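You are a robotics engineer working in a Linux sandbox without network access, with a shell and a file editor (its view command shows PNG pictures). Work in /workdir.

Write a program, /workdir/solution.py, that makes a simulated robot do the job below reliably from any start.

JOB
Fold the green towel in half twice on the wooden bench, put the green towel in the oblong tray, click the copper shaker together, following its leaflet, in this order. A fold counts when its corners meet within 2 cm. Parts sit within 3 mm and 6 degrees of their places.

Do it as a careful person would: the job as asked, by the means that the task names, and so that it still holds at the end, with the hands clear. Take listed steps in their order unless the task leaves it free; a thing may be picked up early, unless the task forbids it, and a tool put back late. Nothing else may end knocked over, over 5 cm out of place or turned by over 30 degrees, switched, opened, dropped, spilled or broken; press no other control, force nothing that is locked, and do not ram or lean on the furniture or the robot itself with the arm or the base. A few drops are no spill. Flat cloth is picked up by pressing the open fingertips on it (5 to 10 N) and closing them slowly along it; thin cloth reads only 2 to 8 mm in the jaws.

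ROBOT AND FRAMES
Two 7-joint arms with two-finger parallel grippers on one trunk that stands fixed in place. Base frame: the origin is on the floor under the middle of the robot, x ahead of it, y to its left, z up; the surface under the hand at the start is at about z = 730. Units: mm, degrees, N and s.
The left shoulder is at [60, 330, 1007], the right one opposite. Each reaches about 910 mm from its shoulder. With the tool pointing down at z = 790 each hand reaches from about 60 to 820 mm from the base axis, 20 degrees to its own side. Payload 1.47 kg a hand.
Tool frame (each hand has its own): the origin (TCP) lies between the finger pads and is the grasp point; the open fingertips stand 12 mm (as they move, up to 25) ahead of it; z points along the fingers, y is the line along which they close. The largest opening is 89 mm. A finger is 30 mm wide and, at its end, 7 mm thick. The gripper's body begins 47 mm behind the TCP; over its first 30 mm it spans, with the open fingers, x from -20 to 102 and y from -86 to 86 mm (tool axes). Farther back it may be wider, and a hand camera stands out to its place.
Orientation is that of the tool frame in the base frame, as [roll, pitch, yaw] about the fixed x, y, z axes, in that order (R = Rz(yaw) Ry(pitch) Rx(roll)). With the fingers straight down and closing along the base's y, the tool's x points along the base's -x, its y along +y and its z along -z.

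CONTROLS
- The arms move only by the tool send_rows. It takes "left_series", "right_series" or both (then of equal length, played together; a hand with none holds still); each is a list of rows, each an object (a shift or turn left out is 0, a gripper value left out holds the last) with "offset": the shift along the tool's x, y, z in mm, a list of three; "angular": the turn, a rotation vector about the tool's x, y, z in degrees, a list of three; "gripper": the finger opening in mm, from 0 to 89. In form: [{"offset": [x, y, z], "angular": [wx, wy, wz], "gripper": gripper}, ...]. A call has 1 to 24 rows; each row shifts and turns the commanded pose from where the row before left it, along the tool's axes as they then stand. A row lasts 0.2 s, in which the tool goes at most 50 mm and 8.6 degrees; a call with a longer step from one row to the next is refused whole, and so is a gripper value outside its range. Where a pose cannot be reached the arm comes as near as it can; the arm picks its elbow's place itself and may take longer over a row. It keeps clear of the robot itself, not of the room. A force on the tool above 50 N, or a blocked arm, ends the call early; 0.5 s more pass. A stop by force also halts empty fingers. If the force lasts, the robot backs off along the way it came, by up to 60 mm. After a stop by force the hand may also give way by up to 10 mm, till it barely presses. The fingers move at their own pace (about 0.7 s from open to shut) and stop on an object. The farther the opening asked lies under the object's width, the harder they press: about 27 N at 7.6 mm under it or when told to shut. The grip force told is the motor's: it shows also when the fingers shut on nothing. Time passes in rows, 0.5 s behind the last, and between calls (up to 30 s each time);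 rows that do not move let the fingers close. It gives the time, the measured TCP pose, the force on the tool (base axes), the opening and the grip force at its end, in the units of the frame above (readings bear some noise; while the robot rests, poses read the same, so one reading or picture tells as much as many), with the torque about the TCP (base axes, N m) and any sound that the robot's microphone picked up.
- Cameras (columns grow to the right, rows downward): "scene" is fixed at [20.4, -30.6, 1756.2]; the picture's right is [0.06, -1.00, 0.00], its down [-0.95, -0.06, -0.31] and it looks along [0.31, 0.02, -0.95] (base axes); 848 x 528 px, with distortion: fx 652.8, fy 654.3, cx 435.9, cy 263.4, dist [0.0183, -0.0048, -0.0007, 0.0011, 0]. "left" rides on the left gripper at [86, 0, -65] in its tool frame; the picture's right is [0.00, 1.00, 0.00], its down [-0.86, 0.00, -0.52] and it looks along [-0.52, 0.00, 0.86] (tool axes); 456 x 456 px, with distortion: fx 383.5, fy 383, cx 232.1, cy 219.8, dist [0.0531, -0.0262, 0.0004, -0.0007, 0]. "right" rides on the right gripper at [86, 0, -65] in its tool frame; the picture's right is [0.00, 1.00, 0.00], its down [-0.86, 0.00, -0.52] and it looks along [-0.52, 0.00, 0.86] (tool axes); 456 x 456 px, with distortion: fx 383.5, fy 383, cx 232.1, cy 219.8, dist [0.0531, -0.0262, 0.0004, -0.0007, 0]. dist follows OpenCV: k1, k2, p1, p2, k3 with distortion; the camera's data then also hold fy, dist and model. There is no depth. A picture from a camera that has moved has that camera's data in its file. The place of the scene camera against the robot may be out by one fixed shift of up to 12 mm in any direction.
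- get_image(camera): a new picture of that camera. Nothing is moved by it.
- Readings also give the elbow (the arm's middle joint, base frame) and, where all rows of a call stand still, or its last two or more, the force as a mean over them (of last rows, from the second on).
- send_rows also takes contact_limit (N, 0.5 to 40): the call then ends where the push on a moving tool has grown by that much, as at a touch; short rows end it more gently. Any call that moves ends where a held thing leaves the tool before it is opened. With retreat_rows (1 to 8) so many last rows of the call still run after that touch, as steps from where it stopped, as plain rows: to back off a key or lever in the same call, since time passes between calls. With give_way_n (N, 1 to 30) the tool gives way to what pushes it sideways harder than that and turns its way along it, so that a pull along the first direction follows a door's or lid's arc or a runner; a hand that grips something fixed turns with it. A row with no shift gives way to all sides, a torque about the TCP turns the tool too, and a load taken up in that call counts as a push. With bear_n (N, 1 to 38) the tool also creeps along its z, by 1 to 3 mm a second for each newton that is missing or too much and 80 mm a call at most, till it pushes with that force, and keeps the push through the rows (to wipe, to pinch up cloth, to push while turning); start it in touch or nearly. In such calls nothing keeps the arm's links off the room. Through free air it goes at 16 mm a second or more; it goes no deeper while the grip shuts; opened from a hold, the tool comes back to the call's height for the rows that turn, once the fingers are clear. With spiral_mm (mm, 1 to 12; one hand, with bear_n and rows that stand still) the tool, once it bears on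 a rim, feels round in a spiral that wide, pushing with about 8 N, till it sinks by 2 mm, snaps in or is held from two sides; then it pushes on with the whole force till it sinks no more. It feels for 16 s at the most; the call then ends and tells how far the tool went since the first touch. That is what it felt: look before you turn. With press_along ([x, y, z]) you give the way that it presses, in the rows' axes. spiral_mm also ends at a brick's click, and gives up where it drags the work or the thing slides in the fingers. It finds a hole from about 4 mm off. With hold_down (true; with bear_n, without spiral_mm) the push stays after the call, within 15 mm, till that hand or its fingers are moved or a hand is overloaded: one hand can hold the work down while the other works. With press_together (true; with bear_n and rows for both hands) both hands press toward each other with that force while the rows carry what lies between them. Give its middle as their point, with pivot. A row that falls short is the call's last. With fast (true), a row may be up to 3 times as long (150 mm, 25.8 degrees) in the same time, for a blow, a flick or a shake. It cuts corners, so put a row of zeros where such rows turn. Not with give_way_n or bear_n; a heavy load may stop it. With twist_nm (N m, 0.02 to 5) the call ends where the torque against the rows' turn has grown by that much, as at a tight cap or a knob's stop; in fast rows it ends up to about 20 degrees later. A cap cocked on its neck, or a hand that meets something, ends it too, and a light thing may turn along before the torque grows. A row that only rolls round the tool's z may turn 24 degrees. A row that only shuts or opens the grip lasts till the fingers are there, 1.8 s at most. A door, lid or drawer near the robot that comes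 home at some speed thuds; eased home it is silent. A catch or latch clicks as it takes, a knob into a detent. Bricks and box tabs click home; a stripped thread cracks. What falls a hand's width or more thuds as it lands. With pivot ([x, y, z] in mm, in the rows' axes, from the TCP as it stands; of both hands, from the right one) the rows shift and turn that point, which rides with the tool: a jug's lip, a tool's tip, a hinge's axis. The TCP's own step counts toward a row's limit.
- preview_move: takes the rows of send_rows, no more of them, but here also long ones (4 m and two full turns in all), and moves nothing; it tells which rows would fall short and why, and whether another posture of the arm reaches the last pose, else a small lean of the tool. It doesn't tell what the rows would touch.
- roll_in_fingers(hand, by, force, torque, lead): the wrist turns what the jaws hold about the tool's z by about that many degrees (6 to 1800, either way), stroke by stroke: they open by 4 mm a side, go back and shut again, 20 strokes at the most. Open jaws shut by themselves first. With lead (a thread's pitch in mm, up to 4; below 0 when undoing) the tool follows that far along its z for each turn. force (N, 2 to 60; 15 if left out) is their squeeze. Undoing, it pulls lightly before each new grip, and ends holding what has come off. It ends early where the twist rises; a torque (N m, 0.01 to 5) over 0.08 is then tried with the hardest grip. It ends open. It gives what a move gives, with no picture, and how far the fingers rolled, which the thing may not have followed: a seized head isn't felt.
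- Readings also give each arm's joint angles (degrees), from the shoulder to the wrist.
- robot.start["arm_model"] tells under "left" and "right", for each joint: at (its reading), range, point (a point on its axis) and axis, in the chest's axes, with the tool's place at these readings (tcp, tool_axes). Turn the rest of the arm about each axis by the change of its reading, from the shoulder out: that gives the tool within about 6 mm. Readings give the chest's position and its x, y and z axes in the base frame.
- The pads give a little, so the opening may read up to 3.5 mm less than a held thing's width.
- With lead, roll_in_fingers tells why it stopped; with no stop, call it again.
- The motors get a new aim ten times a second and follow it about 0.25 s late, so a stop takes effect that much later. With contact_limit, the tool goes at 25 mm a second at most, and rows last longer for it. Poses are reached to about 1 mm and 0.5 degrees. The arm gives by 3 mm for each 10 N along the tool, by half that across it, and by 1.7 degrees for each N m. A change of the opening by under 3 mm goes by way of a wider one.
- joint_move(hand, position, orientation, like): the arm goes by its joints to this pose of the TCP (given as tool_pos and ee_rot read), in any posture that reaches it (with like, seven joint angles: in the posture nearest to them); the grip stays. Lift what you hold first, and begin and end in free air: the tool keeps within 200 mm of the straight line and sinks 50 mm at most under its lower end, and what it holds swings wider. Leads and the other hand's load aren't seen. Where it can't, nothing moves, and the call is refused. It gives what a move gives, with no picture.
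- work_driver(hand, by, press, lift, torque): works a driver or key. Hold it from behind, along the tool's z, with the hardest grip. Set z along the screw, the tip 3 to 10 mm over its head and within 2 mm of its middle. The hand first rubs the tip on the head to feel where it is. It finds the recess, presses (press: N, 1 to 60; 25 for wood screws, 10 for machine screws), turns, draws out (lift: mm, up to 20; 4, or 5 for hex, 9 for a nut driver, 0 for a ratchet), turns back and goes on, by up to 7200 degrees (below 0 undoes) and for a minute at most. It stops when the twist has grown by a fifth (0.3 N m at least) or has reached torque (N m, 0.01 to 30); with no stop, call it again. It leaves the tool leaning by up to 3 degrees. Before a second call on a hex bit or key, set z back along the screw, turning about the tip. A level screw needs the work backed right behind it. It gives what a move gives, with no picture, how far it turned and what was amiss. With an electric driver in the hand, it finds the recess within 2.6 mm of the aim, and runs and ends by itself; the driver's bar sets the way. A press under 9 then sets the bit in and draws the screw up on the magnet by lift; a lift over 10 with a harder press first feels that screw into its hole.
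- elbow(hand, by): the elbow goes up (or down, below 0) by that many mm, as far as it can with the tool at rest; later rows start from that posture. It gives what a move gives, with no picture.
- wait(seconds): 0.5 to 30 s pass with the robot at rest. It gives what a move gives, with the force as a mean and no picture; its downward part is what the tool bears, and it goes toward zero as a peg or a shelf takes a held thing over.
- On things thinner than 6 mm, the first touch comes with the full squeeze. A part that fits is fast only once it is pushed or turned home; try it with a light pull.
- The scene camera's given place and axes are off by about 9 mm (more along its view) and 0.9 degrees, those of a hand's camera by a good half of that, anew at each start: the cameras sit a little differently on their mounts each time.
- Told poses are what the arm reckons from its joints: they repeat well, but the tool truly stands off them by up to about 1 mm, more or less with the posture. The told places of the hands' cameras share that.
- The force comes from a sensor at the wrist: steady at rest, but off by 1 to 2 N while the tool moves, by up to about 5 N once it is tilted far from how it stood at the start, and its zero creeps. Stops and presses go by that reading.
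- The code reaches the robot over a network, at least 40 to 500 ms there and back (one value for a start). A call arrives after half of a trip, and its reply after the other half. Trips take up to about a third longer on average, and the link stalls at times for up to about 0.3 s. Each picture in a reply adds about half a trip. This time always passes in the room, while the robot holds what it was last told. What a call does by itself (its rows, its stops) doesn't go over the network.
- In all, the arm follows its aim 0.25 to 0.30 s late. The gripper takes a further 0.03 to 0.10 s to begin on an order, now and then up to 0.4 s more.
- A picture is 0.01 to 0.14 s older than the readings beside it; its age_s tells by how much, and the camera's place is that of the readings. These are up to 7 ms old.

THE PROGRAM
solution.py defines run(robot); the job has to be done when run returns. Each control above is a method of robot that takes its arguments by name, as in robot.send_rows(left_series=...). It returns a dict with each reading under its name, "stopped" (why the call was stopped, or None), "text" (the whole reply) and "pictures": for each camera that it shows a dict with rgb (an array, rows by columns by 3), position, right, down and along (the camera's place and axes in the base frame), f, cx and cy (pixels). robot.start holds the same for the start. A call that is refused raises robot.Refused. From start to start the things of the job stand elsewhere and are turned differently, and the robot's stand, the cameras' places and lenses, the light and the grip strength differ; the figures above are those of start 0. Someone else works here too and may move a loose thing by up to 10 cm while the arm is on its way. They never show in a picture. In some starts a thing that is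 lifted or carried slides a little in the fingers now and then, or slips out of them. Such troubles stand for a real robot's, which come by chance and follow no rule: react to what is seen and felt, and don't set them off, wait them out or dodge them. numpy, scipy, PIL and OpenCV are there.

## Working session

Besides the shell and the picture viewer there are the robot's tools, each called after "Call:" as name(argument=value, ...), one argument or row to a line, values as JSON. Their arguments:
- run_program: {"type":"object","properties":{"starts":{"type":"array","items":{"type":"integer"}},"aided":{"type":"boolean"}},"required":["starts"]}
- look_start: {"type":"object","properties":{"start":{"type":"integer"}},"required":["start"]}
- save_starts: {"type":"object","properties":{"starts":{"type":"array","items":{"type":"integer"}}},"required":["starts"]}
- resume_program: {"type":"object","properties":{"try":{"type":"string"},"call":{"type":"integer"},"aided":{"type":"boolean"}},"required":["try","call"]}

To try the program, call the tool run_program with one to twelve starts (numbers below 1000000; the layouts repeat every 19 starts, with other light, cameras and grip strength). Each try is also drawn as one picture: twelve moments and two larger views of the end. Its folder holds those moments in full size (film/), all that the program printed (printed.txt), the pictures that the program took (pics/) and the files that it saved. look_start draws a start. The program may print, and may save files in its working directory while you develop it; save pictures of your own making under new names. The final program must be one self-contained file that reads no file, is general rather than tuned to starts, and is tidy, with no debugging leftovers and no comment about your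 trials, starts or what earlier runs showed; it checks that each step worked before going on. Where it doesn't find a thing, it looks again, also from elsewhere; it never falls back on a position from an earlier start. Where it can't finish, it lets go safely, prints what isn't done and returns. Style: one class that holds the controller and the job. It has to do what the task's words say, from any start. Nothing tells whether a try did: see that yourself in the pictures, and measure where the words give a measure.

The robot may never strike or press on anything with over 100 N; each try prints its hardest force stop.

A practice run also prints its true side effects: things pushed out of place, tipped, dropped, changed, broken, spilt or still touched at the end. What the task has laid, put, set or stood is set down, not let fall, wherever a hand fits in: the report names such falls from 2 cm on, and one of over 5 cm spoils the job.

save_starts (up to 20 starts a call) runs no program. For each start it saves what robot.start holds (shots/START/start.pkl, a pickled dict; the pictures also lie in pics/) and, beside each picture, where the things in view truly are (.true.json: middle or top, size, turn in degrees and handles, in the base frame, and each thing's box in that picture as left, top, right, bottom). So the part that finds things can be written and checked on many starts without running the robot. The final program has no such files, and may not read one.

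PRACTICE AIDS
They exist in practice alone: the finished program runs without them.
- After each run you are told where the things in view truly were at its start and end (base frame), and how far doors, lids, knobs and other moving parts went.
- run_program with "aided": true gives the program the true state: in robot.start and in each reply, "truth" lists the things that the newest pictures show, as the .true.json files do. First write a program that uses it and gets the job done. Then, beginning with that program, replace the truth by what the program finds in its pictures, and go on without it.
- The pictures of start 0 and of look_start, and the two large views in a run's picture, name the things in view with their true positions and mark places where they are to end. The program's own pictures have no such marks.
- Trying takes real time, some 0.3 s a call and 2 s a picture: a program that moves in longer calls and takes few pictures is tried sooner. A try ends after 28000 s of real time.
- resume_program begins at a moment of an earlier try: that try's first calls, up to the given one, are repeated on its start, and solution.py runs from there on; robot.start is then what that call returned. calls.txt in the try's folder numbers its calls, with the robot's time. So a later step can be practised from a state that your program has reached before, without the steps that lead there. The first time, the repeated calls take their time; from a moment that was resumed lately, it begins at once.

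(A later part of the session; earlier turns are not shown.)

```bash
cd /workdir; cat dev/b_vision.py; cat dev/c_ctrl.py
```

```text
# ---------------------------------------------------------------- cameras

def make_view(picture, mount=np.zeros(6)):
    """A picture with its camera model; `mount` corrects the camera's place and turn."""
    told = Rotation.from_matrix(np.array([picture[k] for k in ("right", "down", "along")], float).T)
    return SimpleNamespace(
        rgb=np.ascontiguousarray(picture["rgb"]),
        matrix=np.array([[picture["f"], 0, picture["cx"]],
                         [0, picture.get("fy", picture["f"]), picture["cy"]], [0, 0, 1.0]]),
        dist=np.array(picture.get("dist", np.zeros(5)), float),
        position=np.array(picture["position"], float) + told.apply(mount[:3]),
        frame=(told * Rotation.from_rotvec(mount[3:], degrees=True)).as_matrix())


def at_height(xy, z):
    xy = np.asarray(xy, float)
    return np.concatenate([xy, np.full(xy.shape[:-1] + (1,), float(z))], -1)


def project(view, points):
    local = (points - view.position) @ view.frame
    depth = np.maximum(local[..., 2], 1.0)
    x, y = np.clip(local[..., 0] / depth, -1.3, 1.3), np.clip(local[..., 1] / depth, -1.3, 1.3)
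    k1, k2, p1, p2, k3 = view.dist
    r2 = x * x + y * y
    gain = 1 + r2 * (k1 + r2 * (k2 + r2 * k3))
    u = x * gain + 2 * p1 * x * y + p2 * (r2 + 2 * x * x)
    v = y * gain + 2 * p2 * x * y + p1 * (r2 + 2 * y * y)
    return np.stack([u, v], -1) * np.diag(view.matrix)[:2] + view.matrix[:2, 2]


def on_plane(view, pixels, z):
    flat = cv2.undistortPoints(np.asarray(pixels, float).reshape(-1, 1, 2), view.matrix, view.dist)[:, 0]
    rays = at_height(flat, 1.0) @ view.frame.T
    return view.position[:2] + rays[:, :2] * ((z - view.position[2]) / rays[:, 2])[:, None]


def sample(view, points, image=None):
    pixels = project(view, points).astype(np.float32)
    return cv2.remap(view.rgb if image is None else image, pixels, None, cv2.INTER_LINEAR)


def plan_grid(origin, size, z, scale=1.0):
    """The points of a plan view at height z: x along the columns, y along the rows."""
    x, y = np.meshgrid(origin[0] + np.arange(0, size[0], scale), origin[1] + np.arange(0, size[1], scale))
    return at_height(np.dstack([x, y]), z)


def disc(radius):
    return cv2.getStructuringElement(cv2.MORPH_ELLIPSE, (2 * radius + 1, 2 * radius + 1))


def chroma(rgb, blur=1.0):
    """Log ratios of red to green and of green to blue, and the log brightness."""
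    log = np.log(cv2.GaussianBlur(rgb.astype(np.float32), (0, 0), blur) + 6.0)
    return log[..., 0] - log[..., 1], log[..., 1] - log[..., 2], log.mean(-1)


def largest_blob(mask):
    outlines = cv2.findContours(mask.astype(np.uint8), cv2.RETR_EXTERNAL, cv2.CHAIN_APPROX_NONE)[0]
    blob = np.zeros(mask.shape, np.uint8)
    if outlines:
        cv2.drawContours(blob, [max(outlines, key=cv2.contourArea)], -1, 1, -1)
    return blob


def peak(three):
    """Where the parabola through three samples has its top, from the middle one."""
    a, b, c = three
    return float(0.5 * (a - c) / min(a - 2 * b + c, -1e-9))


def fit_mount(pictures, middle):
    """The mount correction under which the towel's checks fall on the same places in all pictures."""
    origin, size, half = np.asarray(middle) - 300.0, 600, 16
    grid = plan_grid(origin, (size, size), CLOTH_Z)
    mount = np.zeros(6)
    for search in (20, 6):
        views = [make_view(picture, mount) for picture in pictures]
        plans = [sample(view, grid) for view in views]
        insides = [cv2.erode(towel_mask(plan), disc(half + 3)) for plan in plans]
        greys = [cv2.GaussianBlur(plan[..., 0].astype(np.float32), (0, 0), 1.0) for plan in plans]
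        marks = cv2.goodFeaturesToTrack(greys[0], 80, 0.1, 25, mask=insides[0], blockSize=15)
        if marks is None:
            return None
        pairs, wide = [], half + search
        for k in range(1, len(views)):
            found = []
            for u, v in marks[:, 0].astype(int):
                if not insides[k][v, u] or min(u, v) < wide or max(u, v) >= size - wide:
                    continue
                score = cv2.matchTemplate(greys[k][v - wide:v + wide + 1, u - wide:u + wide + 1],
                                          greys[0][v - half:v + half + 1, u - half:u + half + 1],
                                          cv2.TM_CCOEFF_NORMED)
                _, best, _, (i, j) = cv2.minMaxLoc(score)
                if best > 0.8 and 0 < min(i, j) and max(i, j) < 2 * search:
                    found.append([[u, v], [u + i - search + peak(score[j, i - 1:i + 2]),
                                           v + j - search + peak(score[j - 1:j + 2, i])]])
            if len(found) < 6:
                return None
            points = at_height(origin + np.array(found), CLOTH_Z)
            pairs.append((pictures[k], project(views[0], points[:, 0]), project(views[k], points[:, 1])))

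        def misfit(m):
            first = make_view(pictures[0], m)
            gaps = [on_plane(first, a, CLOTH_Z) - on_plane(make_view(picture, m), b, CLOTH_Z)
                    for picture, a, b in pairs]
            return np.append(np.concatenate(gaps), m / [5, 5, 5, 0.5, 0.5, 0.5])

        mount = least_squares(misfit, mount, loss="soft_l1").x
    return mount if np.median(np.abs(misfit(mount))) < 1.0 else None


# ---------------------------------------------------------------- seeing the towel and the tray

def towel_mask(plan, scale=1.0):
    red, yellow, light = chroma(plan, 0.8)
    green = cv2.morphologyEx(((red < -0.2) & (yellow > 0.08)).astype(np.uint8), cv2.MORPH_OPEN, disc(1))
    reach = max(2, round(7 / scale))
    body = largest_blob(cv2.morphologyEx(green, cv2.MORPH_CLOSE, disc(reach)))
    near = cv2.dilate(body, disc(reach))
    around = (cv2.dilate(near, disc(2 * reach)) > near) & (yellow > 0.15)
    if not around.any():
        return body
    wood, cloth = np.median(red[around]), np.median(red[(green & body) > 0])
    dyed = (red < (wood + cloth) / 2 + 0.05) & (yellow > 0.05)
    stripe = (red < wood - 0.13) & (yellow > 0.05) & (light > np.median(light[body > 0]))
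    mask = cv2.morphologyEx(((dyed | stripe) & (near > 0)).astype(np.uint8) | body, cv2.MORPH_CLOSE, disc(2))
    return largest_blob(cv2.morphologyEx(mask, cv2.MORPH_OPEN, disc(2)))


def see_towel(view, middle, z=CLOTH_Z, span=640, scale=1.0):
    """The towel's outline, axes and size around `middle`, or None; `whole` if none of it is out of view."""
    origin = np.asarray(middle[:2], float) - span / 2
    mask = towel_mask(sample(view, plan_grid(origin, (span, span), z, scale)), scale)
    if mask.sum() * scale ** 2 < 2500:
        return None
    outline = cv2.findContours(mask, cv2.RETR_EXTERNAL, cv2.CHAIN_APPROX_NONE)[0][0][:, 0] * scale + origin
    centre, _, turn = cv2.minAreaRect(outline.astype(np.float32))
    pixels = project(view, at_height(outline, z))
    towel = SimpleNamespace(
        outline=outline, middle=np.array(centre), ahead=direction(wrap(turn, 90)),
        share=mask.sum() * scale ** 2 / TOWEL_SIZE.prod(),
        whole=bool((pixels > 4).all() and (pixels < np.array(view.rgb.shape[1::-1]) - 5).all()))
    towel.left = across(towel.ahead)
    towel.left = unit(sum(side * corner(towel, end, side) for end in (1, -1) for side in (1, -1)))
    towel.ahead = -across(towel.left)
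    towel.size = np.array([np.ptp(outline @ towel.ahead), np.ptp(outline @ towel.left)])
    return towel


def corner(towel, end, side):
    """The far (end 1) or near (-1), left (side 1) or right (-1) corner of the outline."""
    return towel.outline[np.argmax(towel.outline @ (end * towel.ahead + side * towel.left))]


def edge_point(towel, point, outward):
    """`point` moved along `outward` onto the towel's edge, as wide as a finger sees it; None if there is none."""
    along, aside = (towel.outline - point) @ outward, (towel.outline - point) @ across(outward)
    lanes = [along[np.abs(aside - lane) < 1.5] for lane in range(-15, 16, 3)]
    reaches = [lane.max() for lane in lanes if len(lane)]
    return point + outward * np.percentile(reaches, 75) if reaches else None


class Job:
    """The controller of both arms and the steps of the job."""

    def __init__(self, robot):
        self.robot = robot
        self.state = robot.start
        self.arm_model = robot.start["arm_model"]
        self.chest = np.array(robot.start["chest position"], float)
        self.shoulder = {hand: self.chest[:2] + self.arm_model[hand]["point"][0][:2] for hand in HANDS}
        self.mount = {camera: np.zeros(6) for camera in ("scene",) + HANDS}
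        self.places = {}
        self.leaflet = np.zeros((0, 2))
        self.snaps = 0

    # ------------------------------------------------------------ controller

    def call(self, control, **arguments):
        reply = getattr(self.robot, control)(**arguments)
        if "left_tool_pos" in reply:
            self.state = reply
        self.snaps += any(line.startswith("heard") and "snap" in line for line in reply["text"].splitlines())
        return reply

    def picture(self, camera):
        return self.call("get_image", camera=camera)["pictures"][camera]

    def look(self, camera):
        return make_view(self.picture(camera), self.mount[camera])

    def width(self, hand):
        return self.state[hand + "_grip_width"]

    def azimuth(self, hand, xy):
        return bearing(np.asarray(xy[:2]) - self.shoulder[hand])

    def unwound(self, hand, p):
        """The pose with its heading counted so that turning to it never crosses the wrist's end stop."""
        out = self.azimuth(hand, p)
        return pose(p, p[2], out + wrap(p[3] - out), p[4:])

    def where(self, hand):
        turn = Rotation.from_euler("xyz", self.state[hand + "_ee_rot"], degrees=True)
        tilt = Rotation.align_vectors([turn.as_matrix()[:, 2]], [[0.0, 0.0, -1.0]])[0]
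        place = self.state[hand + "_tool_pos"]
        heading = bearing((tilt.inv() * turn).as_matrix()[:, 0])
        return self.unwound(hand, pose(place, place[2], heading, tilt.as_rotvec(degrees=True)))

    def move(self, paths, step=45.0, turn=7.0, **options):
        """Take each hand through its list of (pose, opening), in step; False if that was cut short."""
        at = {hand: self.where(hand) for hand in paths}
        rows = {hand: [] for hand in paths}
        for points in zip(*paths.values()):
            goal = {hand: self.unwound(hand, p) for hand, (p, _) in zip(paths, points)}
            ways = [goal[hand] - at[hand] for hand in paths]
            count = 1 + int(max(max(np.linalg.norm(way[:3]) / step, np.linalg.norm(way[3:]) / turn) for way in ways))
            for hand, (_, opening) in zip(paths, points):
                stations = np.linspace(at[hand], goal[hand], count + 1)
                for a, b in zip(stations, stations[1:]):
                    row = {"offset": (axes(a).T @ (b - a)[:3]).tolist(),
                           "angular": Rotation.from_matrix(axes(a).T @ axes(b)).as_rotvec(degrees=True).tolist()}
                    if opening is not None:
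                        row["gripper"] = float(opening)
                    rows[hand].append(row)
            at = goal
        for first in range(0, max(map(len, rows.values())), 24):
            series = {hand + "_series": rows[hand][first:first + 24] for hand in rows}
            reply = self.call("send_rows", **series, **options)
            if reply["stopped"] or "out of reach" in reply["text"]:
                return False
        return True

    def posture(self, hand, p):
        """Joint angles that reach the pose with the elbow up, and by how much they miss it."""
        model = self.arm_model[hand]
        p = self.unwound(hand, p)
        out, wanted, sign = self.azimuth(hand, p), axes(p), np.sign(model["axis"][0][2])

        def miss(angles):
            tcp, frame = np.array(model["tcp"], float), np.array(model["tool_axes"], float).T
            for k in reversed(range(7)):
                turn = Rotation.from_rotvec(unit(model["axis"][k]) * (angles[k] - model["at"][k]), degrees=True)
                tcp, frame = model["point"][k] + turn.apply(tcp - model["point"][k]), turn.as_matrix() @ frame
            return np.r_[self.chest + tcp - p[:3], 200 * (frame - wanted).ravel(), 0.05 * angles[2]]

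        low, high = np.array(model["range"]).T
        guess = np.clip([sign * out, 0.0, 0.0, 100.0, 0.0, 70.0, -sign * (p[3] - out)], low + 1, high - 1)
        fit = least_squares(miss, guess, bounds=(low, high), max_nfev=30)
        return fit.x, float(np.linalg.norm(fit.fun[:-1]))

    def swing(self, hand, *choices):
        """Go through free air to the first of these poses that the arm can take; False if there is none."""
        for p in choices:
            angles, miss = self.posture(hand, p)
            if miss > 5.0:
                continue
            try:
                reply = self.call("joint_move", hand=hand, position=p[:3].tolist(), like=angles.tolist(),
                                  orientation=Rotation.from_matrix(axes(p)).as_euler("xyz", degrees=True).tolist())
            except self.robot.Refused:
                if self.move({hand: [(p, None)]}):
                    return True
            else:
                if not reply["stopped"]:
                    return True
        return False

    def rise(self, hands, height=220.0):
        """Lift these hands straight up to that height above the bench."""
        low = {hand: self.where(hand) for hand in hands if self.where(hand)[2] < BENCH_Z + height - 5}
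        if low:
            self.move({hand: [(pose(p, BENCH_Z + height, p[3], p[4:]), None)] for hand, p in low.items()})

    def grip(self, hands, opening):
        if any(abs(self.width(hand) - opening) > 3 for hand in hands):
            self.move({hand: [(self.where(hand), opening)] * 3 for hand in hands})

    def park(self, hand):
        self.rise([hand])
        place = pose(self.shoulder[hand] + [240.0, SIDE[hand] * 140.0], BENCH_Z + 320, 0.0)
        if np.abs(self.where(hand) - place).max() > 10:
            self.swing(hand, place)

    def view_from_above(self, hand, target, height, heading=0.0, slant=3.0):
        """Aim the hand camera at `target`, from another side if the arm cannot do it from this one."""
        self.rise([hand])
        self.grip([hand], OPEN)
        out = self.azimuth(hand, target)
        self.swing(hand, view_pose(target, height, heading, slant),
                   *(view_pose(target, height, out, other) for other in (0.0, 15.0, -15.0, -30.0)))
        return self.picture(hand)
```

```bash
cd /workdir; cat dev/d_towel.py; cat dev/h_dev.py; cat dev/f1.py
```

```text
    # ------------------------------------------------------------ towel

    def calibrate(self, hand, middle):
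        """Find how the hand camera sits on its mount, from three views of the flat towel."""
        out = self.azimuth(hand, middle)
        pictures = [self.view_from_above(hand, middle, 360, out + turn, 20.0) for turn in (-110, 110)]
        pictures.insert(0, self.view_from_above(hand, middle - [60.0, 0.0], 490, 0.0, 5.0))
        mount = fit_mount(pictures, middle)
        if mount is not None:
            self.mount[hand] = mount
        return mount is not None

    def survey_towel(self, hand, middle, height=490.0, z=CLOTH_Z):
        picture = self.view_from_above(hand, middle - [0.08 * height, 0.0], height)
        return see_towel(make_view(picture, self.mount[hand]), middle, z)

    def touch(self, poses, opening, force, floor=BENCH_Z):
        """Lower the fingertips onto the cloth at these poses and bear on it."""
        low = floor + tips(opening) + 9
        ready = self.move({hand: [(pose(p, low + above, p[3], p[4:]), opening) for above in (50, 12, 0)]
                           for hand, p in poses.items()}, step=35)
        return ready and self.move({hand: [(self.where(hand), opening)] * 9 for hand in poses}, bear_n=force)

    def iron(self, poses, floor=BENCH_Z):
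        """Press down what the jaws have creased."""
        self.touch(poses, 10.0, 8.0, floor)
        self.rise(poses, 80)

    def pinch(self, edges, depth, force=7.0, tilt=0.0, off=6.0):
        """Gather `depth` of cloth from an edge into the jaws: one finger pins it, the other sweeps it in.

        `edges` gives for each hand the point on the edge, the way out from the towel and the heading.
        """
        opening = depth + off
        back = opening / 2 - off - tips(opening) * np.sin(np.radians(tilt))
        poses = {hand: pose(point - outward * back, 0, heading, lean(bearing(-outward), tilt))
                 for hand, (point, outward, heading) in edges.items()}
        if not self.touch(poses, opening, force):
            return False
        widths = np.append(np.linspace(opening, 0, int(opening / 5) + 3)[1:], [0, 0])
        self.move({hand: [(shifted(self.where(hand), edges[hand][1] * (w - opening) / 2,
                                   FF * (tips(max(w, 19)) - tips(opening))), w)
                          for w in widths] for hand in edges}, bear_n=force)
        return all(self.width(hand) > 1.0 for hand in edges)

    def turn_over(self, ends, height, low):
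        """Carry the held edge over in an arc, to `low` above the bench at `ends`."""
        paths = {}
        for hand, end in ends.items():
            start = self.where(hand)
            paths[hand] = [(pose((start[:2] + end) / 2 + (start[:2] - end) / 2 * np.cos(np.pi * part),
                                 BENCH_Z + 3 + tips(0) + height * abs(np.sin(np.pi * part)) ** 1.3 + low * part,
                                 start[3] + TWIST * part), 0.0) for part in np.linspace(0, 1, 15)[1:]]
        return self.move(paths, step=22)

    def unroll(self, hands, onward, clearance, stroke):
        """Let go of the edge and stroke its rolled end flat."""
        held = {hand: self.where(hand) for hand in hands}
        self.move({hand: [(shifted(p, onward * 15), 32)] for hand, p in held.items()}, step=5)
        self.note("opened")
        low = BENCH_Z + tips(32) + clearance
        self.move({hand: [(pose(p[:2] + onward * way, low + up, p[3]), w)
                          for way, up, w in ((25, 0, 32), (stroke - 4, 0, 22), (stroke - 1, 0, 8), (stroke - 1, 40, 8))]
                   for hand, p in held.items()}, step=8)


import time, pickle
class Dev(Job):
    npic=0; ncall=0; t0=time.time()
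    def __init__(s,robot):
        s.k=start_id(robot)
        if 'arm_model' not in robot.start: robot.start['arm_model']=ARM
        super().__init__(robot); s.truth={}; s.learn(robot.start)
    def learn(s,reply):
        for t in reply.get('truth') or []: s.truth[t['name']]=t
    def tagof(s):
        import sys
        f=sys._getframe(2); n=[]
        while f and len(n)<2:
            if f.f_code.co_name not in('call','move','swing','picture','look','<listcomp>','<dictcomp>'): n.append(f.f_code.co_name)
            f=f.f_back
        return '<'.join(n)
    def call(s,control,**a):
        tag=s.tagof()
        try: reply=super().call(control,**a)
        except s.robot.Refused as e:
            print('REFUSED',tag,control,str(e)[:300]); raise
        s.learn(reply); s.ncall+=1
        if control=='get_image':
            cam=a['camera']; p=dict(reply['pictures'][cam]); s.npic+=1
            name=f'p{s.npic:03d}_{cam}'
            cv2.imwrite(name+'.png',p.pop('rgb')[...,::-1])
            pickle.dump(dict(cam=p,state={k:v for k,v in s.state.items() if k not in('pictures','truth','arm_model')},truth=dict(s.truth),tag=tag,mount=s.mount[cam]),open(name+'.pkl','wb'))
            print(f'#{s.ncall} PIC',name,tag)
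        elif control!='preview_move':
            hs=[h for h in HANDS if h+'_series' in a or a.get('hand')==h]
            L=reply; I=lambda v:[int(round(x)) for x in v]
            print(f"#{s.ncall} [{tag}] {'' if control=='send_rows' else control}{'B' if 'bear_n' in a else ''} t={L['time_s']}",' | '.join(f"{h[0]} {np.round(s.where(h)[:3],1).tolist()} {I(s.where(h)[3:])} F{L[h+'_force']} w{L[h+'_grip_width']} g{L[h+'_grasp_force']} J{I(L[h+'_joint angles'])} M{L[h+'_moment']}" for h in hs))
            ex=[l for l in L['text'].split('\n') if not l.startswith(("left_","right_","chest","time_s","left joints","right joints"))]
            if ex: print('    !!',' / '.join(ex)[:500])
        return reply
    def corners(s):
        return np.array(s.truth['green towel']['own_corners'],float) if 'green towel' in s.truth else np.zeros((4,3))
    def note(s,tag):
        if 'green towel' not in s.truth: return 0
        if not any(t['name']=='green towel' for t in s.state.get('truth') or []): tag+='(stale)'
        t=s.truth['green towel']; C=s.corners(); d=max(np.linalg.norm(a-b) for a in C for b in C); e=max(distance(a,b) for a in C for b in C)
        I=lambda v:[int(round(x)) for x in v]
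        print('  towel',tag,'NL',I(C[1]),'FL-NL',I(C[0]-C[1]),'NR-NL',I(C[2]-C[1]),'FR-NR',I(C[3]-C[2]),'top',int(t.get('top_z',0)),'open',t['lies_open'],'span',round(d),round(e))
        return d
    def pt(s,tag,*ps):
        o=[]
        for p in ps:
            t=s.truth.get(NAMES[p.name])
            if t: o.append(f"{p.name} {[int(x) for x in t['centre'][:2]+t['foot_top_z']]} t{t['tilt']}"+(f" err{(s.places[p.name]-t['centre'][:2]).round(1).tolist()}" if tag[:2] in('si','su') else ''))
        print('  parts',tag,' | '.join(o))
    V={}
    def bias(s,part): return s.V.get('off',0)*direction(s.k*47+PARTS.index(part)*100)
def DBG(*a): print('   dbg',*[np.round(x,2) if not isinstance(x,str) else x for x in a])
NAMES=dict(boot='shaker boot',tin='shaker tin',strainer='strainer',dome='shaker dome',cap='shaker cap')
FF=0.8; TWIST=0
FF=0.8; TWIST=0
def lay_path(s,h,tail,u,L,hd,floor):
    z0=floor+tips(0)+5
    P=[(-20,L+40),(-15,L+15),(15,L)]+[(L*x,L*(1-x**1.45)**(1/1.45)) for x in (.3,.5,.7,.85,.95,1)]
    return [(pose(tail+u*x,z0+z,hd),0) for x,z in P]
def cycle(s,V,c,target,u,floor,tag):
    h='left'; n=c.left*V['end']; D=V['D3']
    e=edge_point(c,corner(c,-1,V['end'])+c.ahead*V['in3'],n)
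    L=(e-edge_point(c,e,-n))@n-D
    s.swing(h,pose(e-n*40,930,bearing(c.ahead)))
    s.pinch({h:(e,n,bearing(c.ahead))},D,V['F3'],V['tilt3']); s.note(f"pinched w{s.width(h)}"); s.look(h)
    w=s.where(h); w[4:]=0
    s.move({h:[(shifted(w,-n*5,.35*L),0),(shifted(w,-n*.25*L,.8*L),0),(shifted(w,-n*.5*L,L+60),0)]},step=22)
    d=s.note(f'lifted w{s.width(h)}')
    if d>130: return False
    hd=bearing(c.ahead)+wrap(bearing(u)-bearing(n)); a=direction(hd)
    tail=target-u*(L+D)/2+a*((e-c.middle)@c.ahead)
    P=lay_path(s,h,tail,u,L,hd,floor)
    s.move({h:[(shifted(P[0][0],z=20),0)]},step=25,turn=6); s.move({h:P},step=12); s.note('down')
    w=s.where(h)
    s.move({h:[(shifted(w,u*g/2,tips(g)-tips(0)),g) for g in (20,40,60,D)]},step=12); s.note('open')
    s.rise([h],90); s.note('up'); s.look(h)
    K=w[:2]+u*D-a*V['in3']
    s.iron({h:pose(w[:2]+u*D/2,0,hd)},floor); s.note('iron ridge')
    s.iron({h:pose(K-u*16+a*14,0,hd)},floor); s.note(tag)
    return True
def run(robot):
    s=Dev(robot); k=s.k
    V=dict(D1=38,in1=55,r1=6,zw1=12,D2=46,in2=38,r2=4,zw2=14,tilt2=1.0,H2=158,D3=80,in3=40,F3=10,tilt3=2,end=1)
    V.update(VAR.get(k,{})); print(k,VAR.get(k))
    s.rise(HANDS,330); s.park('right'); s.park('left')
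    c=see_towel(s.look('scene'),(550,0),span=1400,scale=3.0); print('coarse',c.middle.round(),c.share,s.truth['green towel']['centre']); T=c.middle
    s.calibrate('left',T); s.park('left'); s.calibrate('right',T); print(s.mount)
    c=see_towel(s.look('right'),T); C=s.corners()
    print('  towel errs',[(corner(c,a,l)-C[i,:2]).round().tolist() for i,(a,l) in enumerate(((1,1),(-1,1),(-1,-1),(1,-1)))]); s.note('flat')
    E={h:edge_point(c,corner(c,1,l)-l*c.left*V['in1'],c.ahead) for h,l in SIDE.items()}
    HD={h:bearing(-l*c.left) for h,l in SIDE.items()}
    for h in ('right','left'): s.swing(h,pose(E[h]-c.ahead*70,980,HD[h]))
    s.pinch({h:(E[h],c.ahead,HD[h]) for h in HANDS},V['D1'])
    N={h:corner(c,-1,l)-l*c.left*V['in1'] for h,l in SIDE.items()}
    ends={h:N[h]+c.ahead*(V['D1']+V['r1']+(corner(c,1,l)-E[h])@c.ahead) for h,l in SIDE.items()}
    s.turn_over(ends,98,9); s.note('over')
    s.unroll(HANDS,-c.ahead,V['zw1'],V['D1']+V['r1']); s.note('unrolled')
    s.iron({h:pose(N[h]+c.ahead*16,0,HD[h]) for h in HANDS}); s.note('FOLD1')
    s.rise(HANDS); T=c.middle-c.ahead*75
    h=min(HANDS,key=lambda h:max(distance(T+l*c.left*215,s.shoulder[h]) for l in(1,-1)))
    s.park(OTHER[h]); c=s.survey_towel(h,T,z=733)
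    n=-c.left; hd=bearing(c.ahead)
    e=edge_point(c,corner(c,-1,-1)+c.ahead*V['in2'],n)
    s.swing(h,pose(e-n*20,930,hd))
    s.pinch({h:(e,n,hd)},V['D2'],8,V['tilt2']); s.note(f'pinched2 w{s.width(h)}')
    K=corner(c,-1,1)
    s.turn_over({h:K+c.ahead*V['in2']+n*(V['D2']+V['r2'])},V['H2'],13); s.note('over'); s.look(h)
    s.unroll([h],-n,V['zw2'],V['D2']+V['r2']); s.note('unrolled')
    s.iron({h:pose(K+c.ahead*14+n*16,0,hd)}); d=s.note('FOLD2')
    T=T+c.left*105
    if h!='left': s.park(h)
    h='left'; c=s.survey_towel(h,T,300,736)
    if d>60: return
    s.swing(h,pose(c.middle,900,bearing(c.ahead)))
    s.touch({h:pose(c.middle,0,bearing(c.ahead))},60,5); s.move({h:[(shifted(s.where(h),c.ahead*30-c.left*50),60)]},step=8,bear_n=5); T=c.middle+c.ahead*30-c.left*50
    c=s.survey_towel(h,T,300,736)
    if not cycle(s,V,c,c.middle,c.left*V['end'],BENCH_Z,'CYCLE1'): return
    s.view_from_above(h,T+[60,200],480)
    c=s.survey_towel(h,T,300,736)
    tr=s.truth['tray']
    if cycle(s,V,c,np.array(tr['top'][:2]),-direction(tr['yaw']+90) if V['end']==1 else -direction(tr['yaw']+90),TRAY_FLOOR_Z,'TRAY'):
        s.view_from_above(h,np.array(tr['top'][:2]),300,90*V['end'])
```

```bash
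cd /workdir/dev; cat bd.sh; cat tl.sh; cat crop.py; cat mont.py; cat off.py; cat mock.py
```

```text
#!/bin/bash
cd /workdir/dev; (cat a_geom.py b_vision.py b2_parts.py c_ctrl.py d_towel.py e_shaker.py ids_gen.py armgen.py h_dev.py; echo "VAR=$2"; cat $1) > ../solution.py; python3 -m py_compile ../solution.py
python3 lint.py ../solution.py
#!/bin/bash
cd /workdir; for d in $(ls -d runs/* | sort | tail -${1:-1}); do echo "## $d"; grep -E "${2:-towel |\[pinch\]|\[bear\]|\[lift\]|!!}" $d/log.txt | sed -E "s/'centre.*'top_z'/top/; s/\.0\b//g; s/J\[[^|]*//g; s/'own_corners'//; s/, /,/g; s/'lies_open'//" | cut -c1-190; cat $d/printed.txt | tail -5; done
import sys,pickle,cv2,numpy as np
exec(''.join(open('/workdir/dev/'+f).read() for f in('a_geom.py','b_vision.py')))
def crop(f,W=300,R=170,hand=None):
    im=cv2.imread(f); r=pickle.load(open(f[:-3]+'pkl','rb'))
    if 'scene' in f:
        r['cam']['rgb']=im; v=make_view(r['cam']); c=np.array(r['truth']['green towel']['centre'],float)
        if hand: c=(c+2*np.array(min((r['state'][h+'_tool_pos'] for h in HANDS),key=lambda p:np.linalg.norm(p-c))))/3-[0,0,20]
        px=project(v,c); z=W/2/(v.matrix[0,0]*R/((c-v.position)@v.frame[:,2]))
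        im=cv2.warpAffine(im,np.array([[z,0,W/2-z*px[0]],[0,z,W/2-z*px[1]]]),(W,W),flags=cv2.INTER_CUBIC)
    else: im=cv2.resize(im,(W,W),interpolation=cv2.INTER_AREA)
    im=cv2.convertScaleAbs(im,alpha=min(2,200/np.percentile(im,97)))
    cv2.putText(im,f.split('start')[1][:-4],(3,12),0,.4,(0,255,255),1); return im
if __name__=='__main__':
    cols,W,R=map(int,sys.argv[1:4]); ims=[crop(f,W,R,True) for f in sys.argv[4:]]
    while len(ims)%cols: ims.append(0*ims[0])
    cv2.imwrite('/workdir/my/a.png',np.vstack([np.hstack(ims[k:k+cols]) for k in range(0,len(ims),cols)]))
import sys,glob,cv2,numpy as np,os
# usage: mont.py out cols width [crop x0,y0,x1,y1|-] files...
out,cols,w,crop=sys.argv[1],int(sys.argv[2]),int(sys.argv[3]),sys.argv[4]
ims=[]
for f in sys.argv[5:]:
    im=cv2.imread(f)
    if crop!='-' and 'scene' in f:
        x0,y0,x1,y1=map(int,crop.split(',')); im=im[y0:y1,x0:x1]
    im=cv2.resize(im,(w,int(im.shape[0]*w/im.shape[1])),interpolation=cv2.INTER_AREA if w<im.shape[1] else cv2.INTER_CUBIC)
    cv2.putText(im,os.path.basename(f)[:-4],(4,14),0,.45,(0,255,255),1); ims.append(im)
h=max(i.shape[0] for i in ims)
ims=[cv2.copyMakeBorder(i,0,h-i.shape[0],0,0,0) for i in ims]
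while len(ims)%cols: ims.append(np.zeros_like(ims[0]))
cv2.imwrite(out,np.vstack([np.hstack(ims[k:k+cols]) for k in range(0,len(ims),cols)]))
import glob,pickle,cv2,numpy as np,sys
def load(d):
    out=[]
    for f in sorted(glob.glob(d+'/p[0-9]*.pkl')):
        r=pickle.load(open(f,'rb')); r['cam']['rgb']=cv2.imread(f[:-3]+'png')[...,::-1].copy(); r['name']=f.split('/')[-1][:-4]; r['hand']=r['name'].split('_')[1]; out.append(r)
    return out
"""Crude stand-in robot: integrates rows, replays saved pictures nearest in pose. Only to catch exceptions."""
import sys,runpy,pickle,numpy as np,os,glob
from scipy.spatial.transform import Rotation as R
sys.path.insert(0,'/workdir/dev'); from off import load
class Robot:
    class Refused(Exception): pass
    def __init__(s,k,dirs):
        s.start=pickle.load(open(f'/workdir/shots/{k}/start.pkl','rb')); s.P=[r for d in dirs for r in load(d)]
        s.s={a:b for a,b in s.start.items() if a not in('pictures','arm_model')}; s.s.update(stopped=None,text='',truth=list(s.P[-1]['truth'].values())); s.n=0; s.i=0
    def r(s):
        s.n+=1; assert s.n<3000; return dict(s.s)
    def send_rows(s,**a):
        L={len(v) for k,v in a.items() if k.endswith('series')}; assert len(L)==1 and 0<max(L)<=24,L
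        for h in('left','right'):
            for row in a.get(h+'_series',[]):
                assert np.linalg.norm(row['offset'])<=50 and np.linalg.norm(row['angular'])<=8.6 and 0<=row.get('gripper',0)<=89,row
                q=R.from_euler('xyz',s.s[h+'_ee_rot'],degrees=True)
                s.s[h+'_tool_pos']=(s.s[h+'_tool_pos']+q.apply(row['offset'])).tolist(); s.s[h+'_ee_rot']=(q*R.from_rotvec(row['angular'],degrees=True)).as_euler('xyz',degrees=True).tolist()
                if 'gripper' in row: g=row['gripper']; s.s[h+'_grip_width']={46:57,51:63,22:33,0:4}.get(g,g)
        return s.r()
    def joint_move(s,hand,position,orientation,like=None):
        s.s[hand+'_tool_pos']=position; s.s[hand+'_ee_rot']=orientation; return s.r()
    def wait(s,seconds): return s.r()
    def get_image(s,camera):
        C=[(i,r) for i,r in enumerate(s.P) if r['hand']==camera]
        def d(x):
            i,r=x; pen=0.01*((i-s.i-1)%1000)
            if camera=='scene': return pen
            t=r['state']; return pen+np.linalg.norm(np.subtract(t[camera+'_tool_pos'],s.s[camera+'_tool_pos']))+100*(R.from_euler('xyz',t[camera+'_ee_rot'],degrees=True).inv()*R.from_euler('xyz',s.s[camera+'_ee_rot'],degrees=True)).magnitude()
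        if not C: return dict(s.r(),pictures={camera:s.start['pictures'][camera]})
        s.i,r=min(C,key=d); s.s['truth']=list(r['truth'].values())
        return dict(s.r(),pictures={camera:r['cam']})
os.makedirs('/tmp/mock',exist_ok=True); os.chdir('/tmp/mock')
k=sys.argv[1]; rb=Robot(k,[f'/workdir/runs/{x}_start{k}' for x in sys.argv[2:]])
runpy.run_path('/workdir/solution.py')['run'](rb); print('mock calls',rb.n)
```

```bash
cd /workdir/dev; cat e_shaker.py; cat b2_parts.py; cat g3.py; ls ../runs
```

```text
    # ------------------------------------------------------------ shaker

    def find_parts(self, top, around):
        """Look for the shaker, built up to `top`, and the parts still to come; True if it and the next are seen."""
        wanted = PARTS[PARTS.index(top):]
        self.places = {}
        for shift in ((0, 0), (0, 280), (0, -280), (-100, 100)):
            spot = np.asarray(around) + shift
            out = self.azimuth("right", spot)
            views = [make_view(self.view_from_above("right", spot, height, out + turn, slant), self.mount["right"])
                     for height, turn, slant in ((400, -110, 27.0), (480, 0, 0.0), (400, 110, 27.0))]
            self.leaflet = np.concatenate([self.leaflet, see_leaflet(views[1], spot)])
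            self.places = {**see_parts(views, wanted, top, spot, 330, 0.5), **self.places}
            if all(part.name in self.places for part in wanted[:2]):
                return True
        return False

    def overhead(self, part, stacked, heading):
        """The pose that has the right hand's camera straight above the part."""
        p = pose((0, 0), 0, heading, lean(heading, 14.0))
        camera = at_height(self.places[part.name], BENCH_Z + max(outline_rings(part, stacked)[-1, 1] + 190, 255))
        p[:3] = camera - axes(p) @ CAMERA_PLACE
        return p

    def sight(self, part, stacked, heading):
        """Take the part's exact place from a picture from overhead; False if it is no longer there."""
        self.rise(["right"], CLEAR)
        self.swing("right", self.overhead(part, stacked, heading))
        view = self.look("right")
        found = see_parts([view], [part], part if stacked else None, self.places[part.name], 15, 0.6)
        self.places[part.name], share = fit_lip(view, part, (found or self.places)[part.name], part.seat * stacked)
        self.pt(f"sight share {share:.2f}", part)
        return share > (0.45 if found else 0.6)

    def is_under_hand(self, part, least):
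        return bool(see_parts([self.look("right")], [part], None, self.where("right")[:2], 6, least))

    def holds(self, part):
        return abs(self.width("right") - part.size) < 5 and self.state["right_grasp_force"] > 5

    def choose_heading(self, part, top, failed):
        """The heading with which the hand has most room at the part and at the shaker."""
        here, there = self.places[part.name], self.places[top.name]
        others = [place for name, place in self.places.items() if name != part.name]
        out = self.azimuth("right", (here + there) / 2)

        def merit(heading):
            pick, put = pose(here, 0, heading), pose(there, 0, heading)
            body = min(room(pick, self.leaflet, 30, 115, 86) + 25, room(put, self.leaflet, 30, 115, 86) + 55)
            if top != PARTS[0]:
                body = min(body, room(pick, there, 25, 115, 86) - 32)
            fingers = room(pick, others, 15, 15, 50) - 32
            wrist = min(distance(place - 100 * direction(heading), self.shoulder["right"]) for place in (here, there))
            tried = sum(abs(wrap(heading - other, 180)) < 30 for other in failed)
            return 3 * min(body, 35) + min(fingers, 20) + min(wrist, 220) / 2 - 25 * tried - abs(heading - out) / 15

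        for heading in sorted(out + np.arange(-150, 151, 10), key=merit, reverse=True):
            if all(self.posture("right", self.overhead(thing, thing == top, heading))[1] < 2 for thing in (part, top)):
                return heading
        return out

    def settle(self, p):
        """Bring the right hand to the pose, and once or twice more if it stops beside it."""
        for _ in range(3):
            if not self.move({"right": [(p, None)]}, step=20):
                return False
            if distance(self.where("right"), p) < 0.6:
                break
        return True

    def lower(self, p, step=2.0, force=4.0):
        """Take the right hand gently toward the pose; True if it meets something on the way."""
        before = self.state["right_force"][2]
        free = self.move({"right": [(p, None)]}, step=step, contact_limit=force)
        return not free or self.state["right_force"][2] - before > 2.5

    def pick(self, part, heading):
        """Grip the part from above; False if it is not in the hand then."""
        grasp = pose(self.places[part.name], BENCH_Z + part.hold + tips(part.size), heading)
        self.move({"right": [(pose(grasp, BENCH_Z + CLEAR, heading), part.size + 18)]})
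        if self.lower(shifted(grasp, z=15), 20) or self.lower(grasp, 5) or not self.settle(grasp):
            return False
        if not self.is_under_hand(part, 0.35):
            return False
        self.move({"right": [(self.where("right"), part.size + gap) for gap in (4, -12, -12)]})
        self.pt("gripped", part)
        return self.holds(part)

    def insert(self, part, top, heading):
        """Carry the held part over the shaker and lower it into its seat; False if it has not gone in."""
        foot = BENCH_Z + part.hold + tips(part.size)
        rim = pose(self.places[top.name] + self.bias(part), foot + outline_rings(top, True)[-1, 1], heading)
        here, level = self.where("right"), max(rim[2] + 16, foot + 70)
        way = [shifted(here, z=8), pose(here, level, heading), pose(rim, level, heading)]
        if not (self.move({"right": [(p, None) for p in way]}, step=20) and self.holds(part)):
            return False
        if level > rim[2] + 20 and self.lower(shifted(rim, z=16), 10):
            return False
        if not (self.settle(shifted(rim, z=12)) and self.is_under_hand(PARTS[0], 0.15)):
            return False
        self.pt("above", part, top)
        if not (self.lower(shifted(rim, z=-20)) and self.holds(part) and self.is_under_hand(PARTS[0], 0.15)):
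            return False
        self.pt(f"touch {self.where('right')[2] - rim[2]:.1f}", part, top)
        if self.where("right")[2] > rim[2] - 4.5:
            self.move({"right": [(self.where("right"), None)] * 6}, bear_n=9, spiral_mm=4)
            self.pt(f"spiral {self.where('right')[2] - rim[2]:.1f}", part, top)
        return self.where("right")[2] <= rim[2] - 4.5 and self.holds(part)

    def put_back(self, part):
        """Set the part down where it came from, if the hand still holds it, and take the hand away."""
        here = self.where("right")
        home = pose(self.places[part.name], BENCH_Z + part.hold + tips(part.size), here[3])
        if self.holds(part) and here[2] > home[2] + 2:
            level = max(here[2] + 25, home[2] + 80)
            self.move({"right": [(pose(p, level, here[3]), None) for p in (here, home)]}, step=15)
            if not self.lower(shifted(home, z=15), 10):
                self.lower(shifted(home, z=-4))
        self.let_go()

    def let_go(self):
        """Open the right hand a little and take it straight up."""
        if self.state["right_grasp_force"] > 5:
            self.grip(["right"], min(self.width("right") + 18, OPEN))
        self.rise(["right"], CLEAR)

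    def press_home(self, part, heading, snaps):
        """Press on the part till it snaps, if it is one that does; True if its top then stands where it should."""
        level = BENCH_Z + outline_rings(part, True)[-1, 1] + tips(10)
        p = pose(self.places[part.name], level, heading)
        self.grip(["right"], 10)
        self.move({"right": [(pose(p, BENCH_Z + CLEAR, heading), None)]})
        if self.settle(shifted(p, z=16)) and self.is_under_hand(PARTS[0], 0.15) and self.lower(shifted(p, z=-6)):
            for force in (18, 28, 36) if part.snaps else (6,):
                self.move({"right": [(self.where("right"), None)] * 10}, bear_n=force)
                if self.snaps > snaps:
                    break
        miss = self.where("right")[2] - level
        self.rise(["right"], CLEAR)
        self.pt(f"pressed {miss:.1f} snaps {self.snaps - snaps}", part)
        return abs(miss) < 3 and (self.snaps > snaps or not part.snaps)

    def add_part(self, part, top, around):
        """Put the part on the shaker that is built up to `top`."""
        failed = []
        while True:
            if len(failed) == 6:
                raise RuntimeError(f"the {part.name} does not go into its place")
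            if (failed or not {part.name, top.name} <= set(self.places)) and not self.find_parts(top, around):
                raise RuntimeError(f"the {top.name} and the {part.name} are not both seen upright")
            heading, snaps = self.choose_heading(part, top, failed), self.snaps
            if (self.sight(top, True, heading) and self.sight(part, False, heading)
                    and self.pick(part, heading) and self.insert(part, top, heading)):
                break
            self.put_back(part)
            failed.append(heading)
        del self.places[top.name]
        self.places[part.name] = self.where("right")[:2]
        self.let_go()
        for attempt in range(3):
            if attempt and not self.sight(part, True, heading):
                self.find_parts(part, around)
            if top == PARTS[0] or part.name in self.places and self.press_home(part, heading, snaps):
                return
        raise RuntimeError(f"the {part.name} does not sit home")

    def build_shaker(self, around):
        self.park("left")
        for top, part in zip(PARTS, PARTS[1:]):
            self.add_part(part, top, around)


# ---------------------------------------------------------------- seeing the shaker's parts

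def ramp(value, low, high):
    return np.clip((value - low) / (high - low), 0.0, 1.0).astype(np.float32)


def colour_maps(view):
    """How much each pixel looks like each material, judged against the wood in the same picture."""
    red, yellow, light = chroma(view.rgb, 0.8)
    wood = (red > 0.03) & (red < 0.35) & (yellow > 0.18) & (yellow < 0.55) & (light > 3.9)
    if wood.mean() < 0.01:
        wood[:] = True
    red, yellow, light = (channel - np.median(channel[wood]) for channel in (red, yellow, light))
    grey = ramp(red + yellow, -0.13, -0.28) * ramp(red, -0.38, -0.3)
    return {"copper": ramp(red, 0.08, 0.25),
            "black": ramp(light, -0.55, -0.85) * ramp(red, 0.2, 0.05) * ramp(red, -0.55, -0.4),
            "dyed": ramp(red, -0.3, -0.38),
            "pale": grey * ramp(light, -0.95, -0.7)}


def silhouette(view, rings, places, count=32):
    """Points on the outline of a round thing at each of `places`, and the ways out from it, on the bench's plane."""
    normals = direction(np.arange(count) * 360.0 / count).T
    radius, height = np.array(rings, float).T
    zoom = (view.position[2] - BENCH_Z) / (view.position[2] - BENCH_Z - height)
    centres = view.position[:2] + (places[:, None] - view.position[:2]) * zoom[:, None]
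    outermost = np.argmax(centres @ normals.T + (radius * zoom)[:, None], axis=1)
    rim = np.take_along_axis(centres, outermost[..., None], 1) + (radius * zoom)[outermost][..., None] * normals
    return rim, normals


def likeness(view, colour, rings, places):
    """For each place, how well the outline of these rings parts the given colour from others, from 0 to 1."""
    rim, normals = silhouette(view, rings, places)
    inner, close, outer = (sample(view, at_height(rim + way * normals, BENCH_Z), colour) for way in (-3.5, -1.0, 2.5))
    core = sample(view, at_height((rim + rim.mean(1, keepdims=True)) / 2, BENCH_Z), colour)
    return np.maximum(np.maximum(inner, close) - outer, 0).mean(1) * (0.8 + 0.2 * core.mean(1))


def fit_lip(view, part, place, foot):
    """`place` moved so that the part's lip falls on its edge in the picture, and the share of it that does."""
    image = cv2.GaussianBlur(view.rgb.astype(np.float32) @ np.float32(part.mix), (0, 0), 0.7)
    rings, ways = np.add(part.lip, (0, foot)), np.arange(-4.0, 4.1, 0.25)
    for _ in range(3):
        rim, normals = silhouette(view, rings, place[None], 72)
        moved = silhouette(view, rings, place + np.eye(2), 72)[0]
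        slopes = np.column_stack([*((moved - rim) * normals).sum(-1), np.ones(72)])
        profiles = sample(view, at_height(rim[0][:, None] + ways[:, None] * normals[:, None], BENCH_Z), image)
        rises = np.maximum(np.gradient(profiles, axis=1), 1e-3)
        weights = (rises / rises.max(1, keepdims=True)) ** 6
        edges = weights @ ways / weights.sum(1)
        trust = ramp(rises.max(1), 0.0, np.median(rises.max(1)) / 2)
        fit = least_squares(lambda x: trust * (slopes @ x - edges), np.zeros(3), loss="cauchy", f_scale=0.4)
        place = place + fit.x[:2]
    return place, np.mean(trust * (np.abs(slopes @ fit.x - edges) < 0.8))


def outline_rings(part, stacked):
    """The rings of the part on the bench, or of all that has its colour once it tops the shaker."""
    if not stacked:
        return np.array(part.rings, float)
    below = PARTS[:PARTS.index(part) + 1]
    return np.concatenate([np.add(other.rings, (0, other.seat)) for other in below if other.colour == part.colour])


def see_parts(views, parts, top, around, span, least):
    """The places of those `parts` that stand upright within `span` of `around`; `top` tops the shaker."""
    colours = [colour_maps(view) for view in views]
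    grid = plan_grid(np.asarray(around) - span, (2 * span, 2 * span), BENCH_Z, min(3.0, span / 12))
    found = {}
    for part in parts:
        rings = outline_rings(part, part == top)
        middles = grid + [0.0, 0.0, rings[-len(part.rings):, 1].mean()]
        likely = sum(sample(view, middles, cv2.blur(colour[part.colour], (61, 61)))
                     for view, colour in zip(views, colours)) > 0.05
        for place in found.values():
            likely &= np.linalg.norm(grid[..., :2] - place, axis=2) > 25 + part.rings[0][0]
        places = grid[likely][:30000, :2]
        if len(places):
            scores = [likeness(view, colour[part.colour], rings, places) for view, colour in zip(views, colours)]
            scores = np.sort(scores, axis=0)[-2:].mean(0)
            DBG(part.name, places[np.argmax(scores)], scores.max())
            if scores.max() > least:
                found[part.name] = places[np.argmax(scores)]
    return found


def see_leaflet(view, around):
    """Points of the bench that the leaflet stands on or hides, beyond `around`."""
    grid = plan_grid(np.asarray(around) - [0.0, 350.0], (400, 700), BENCH_Z, 2.0)
    colours = colour_maps(view)
    paper = (sample(view, grid, colours["pale"] - cv2.dilate(colours["dyed"], disc(5))) > 0.3).astype(np.uint8)
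    outlines = cv2.findContours(cv2.morphologyEx(paper, cv2.MORPH_OPEN, disc(1)), cv2.RETR_EXTERNAL,
                                cv2.CHAIN_APPROX_NONE)[0]
    sheets = [line[:, 0] for line in outlines if cv2.contourArea(line) > 1500]
    return np.concatenate([np.zeros((0, 2))] + [grid[line[:, 1], line[:, 0], :2] for line in sheets])
def run(robot):
    s=Dev(robot); k=s.k; h='right'
    V=dict(off=0); V.update(VAR.get(k,{})); print(k,V); s.V=V
    s.rise(HANDS,330); s.park('right'); s.park('left')
    c=see_towel(s.look('scene'),(550,0),span=1400,scale=3.0); T=c.middle
    s.calibrate('right',T); print(s.mount['right'].round(2))
    try: s.build_shaker(T+[0,-345]); print('ALL OK')
    except RuntimeError as e: print('FAIL',e)
002_start14
003_start1
003_start14
005_start1
005_start14
005_start2
005_start5
006_start0
006_start10
006_start11
006_start12
007_start11
007_start16
007_start2
007_start4
007_start5
007_start9
008_start1
008_start14
008_start2
008_start4
008_start5
008_start9
009_start1
010_start4
011_start1
012_start4
013_start1
014_start4
015_start1
016_start4
017_start1
018_start4
019_start0
019_start1
019_start10
019_start14
019_start15
019_start16
019_start2
019_start4
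019_start5
019_start6
019_start7
019_start9
020_start0
020_start4
021_start0
022_start11
022_start13
022_start17
022_start3
022_start6
022_start8
023_start11
023_start13
023_start17
023_start3
023_start6
023_start8
```

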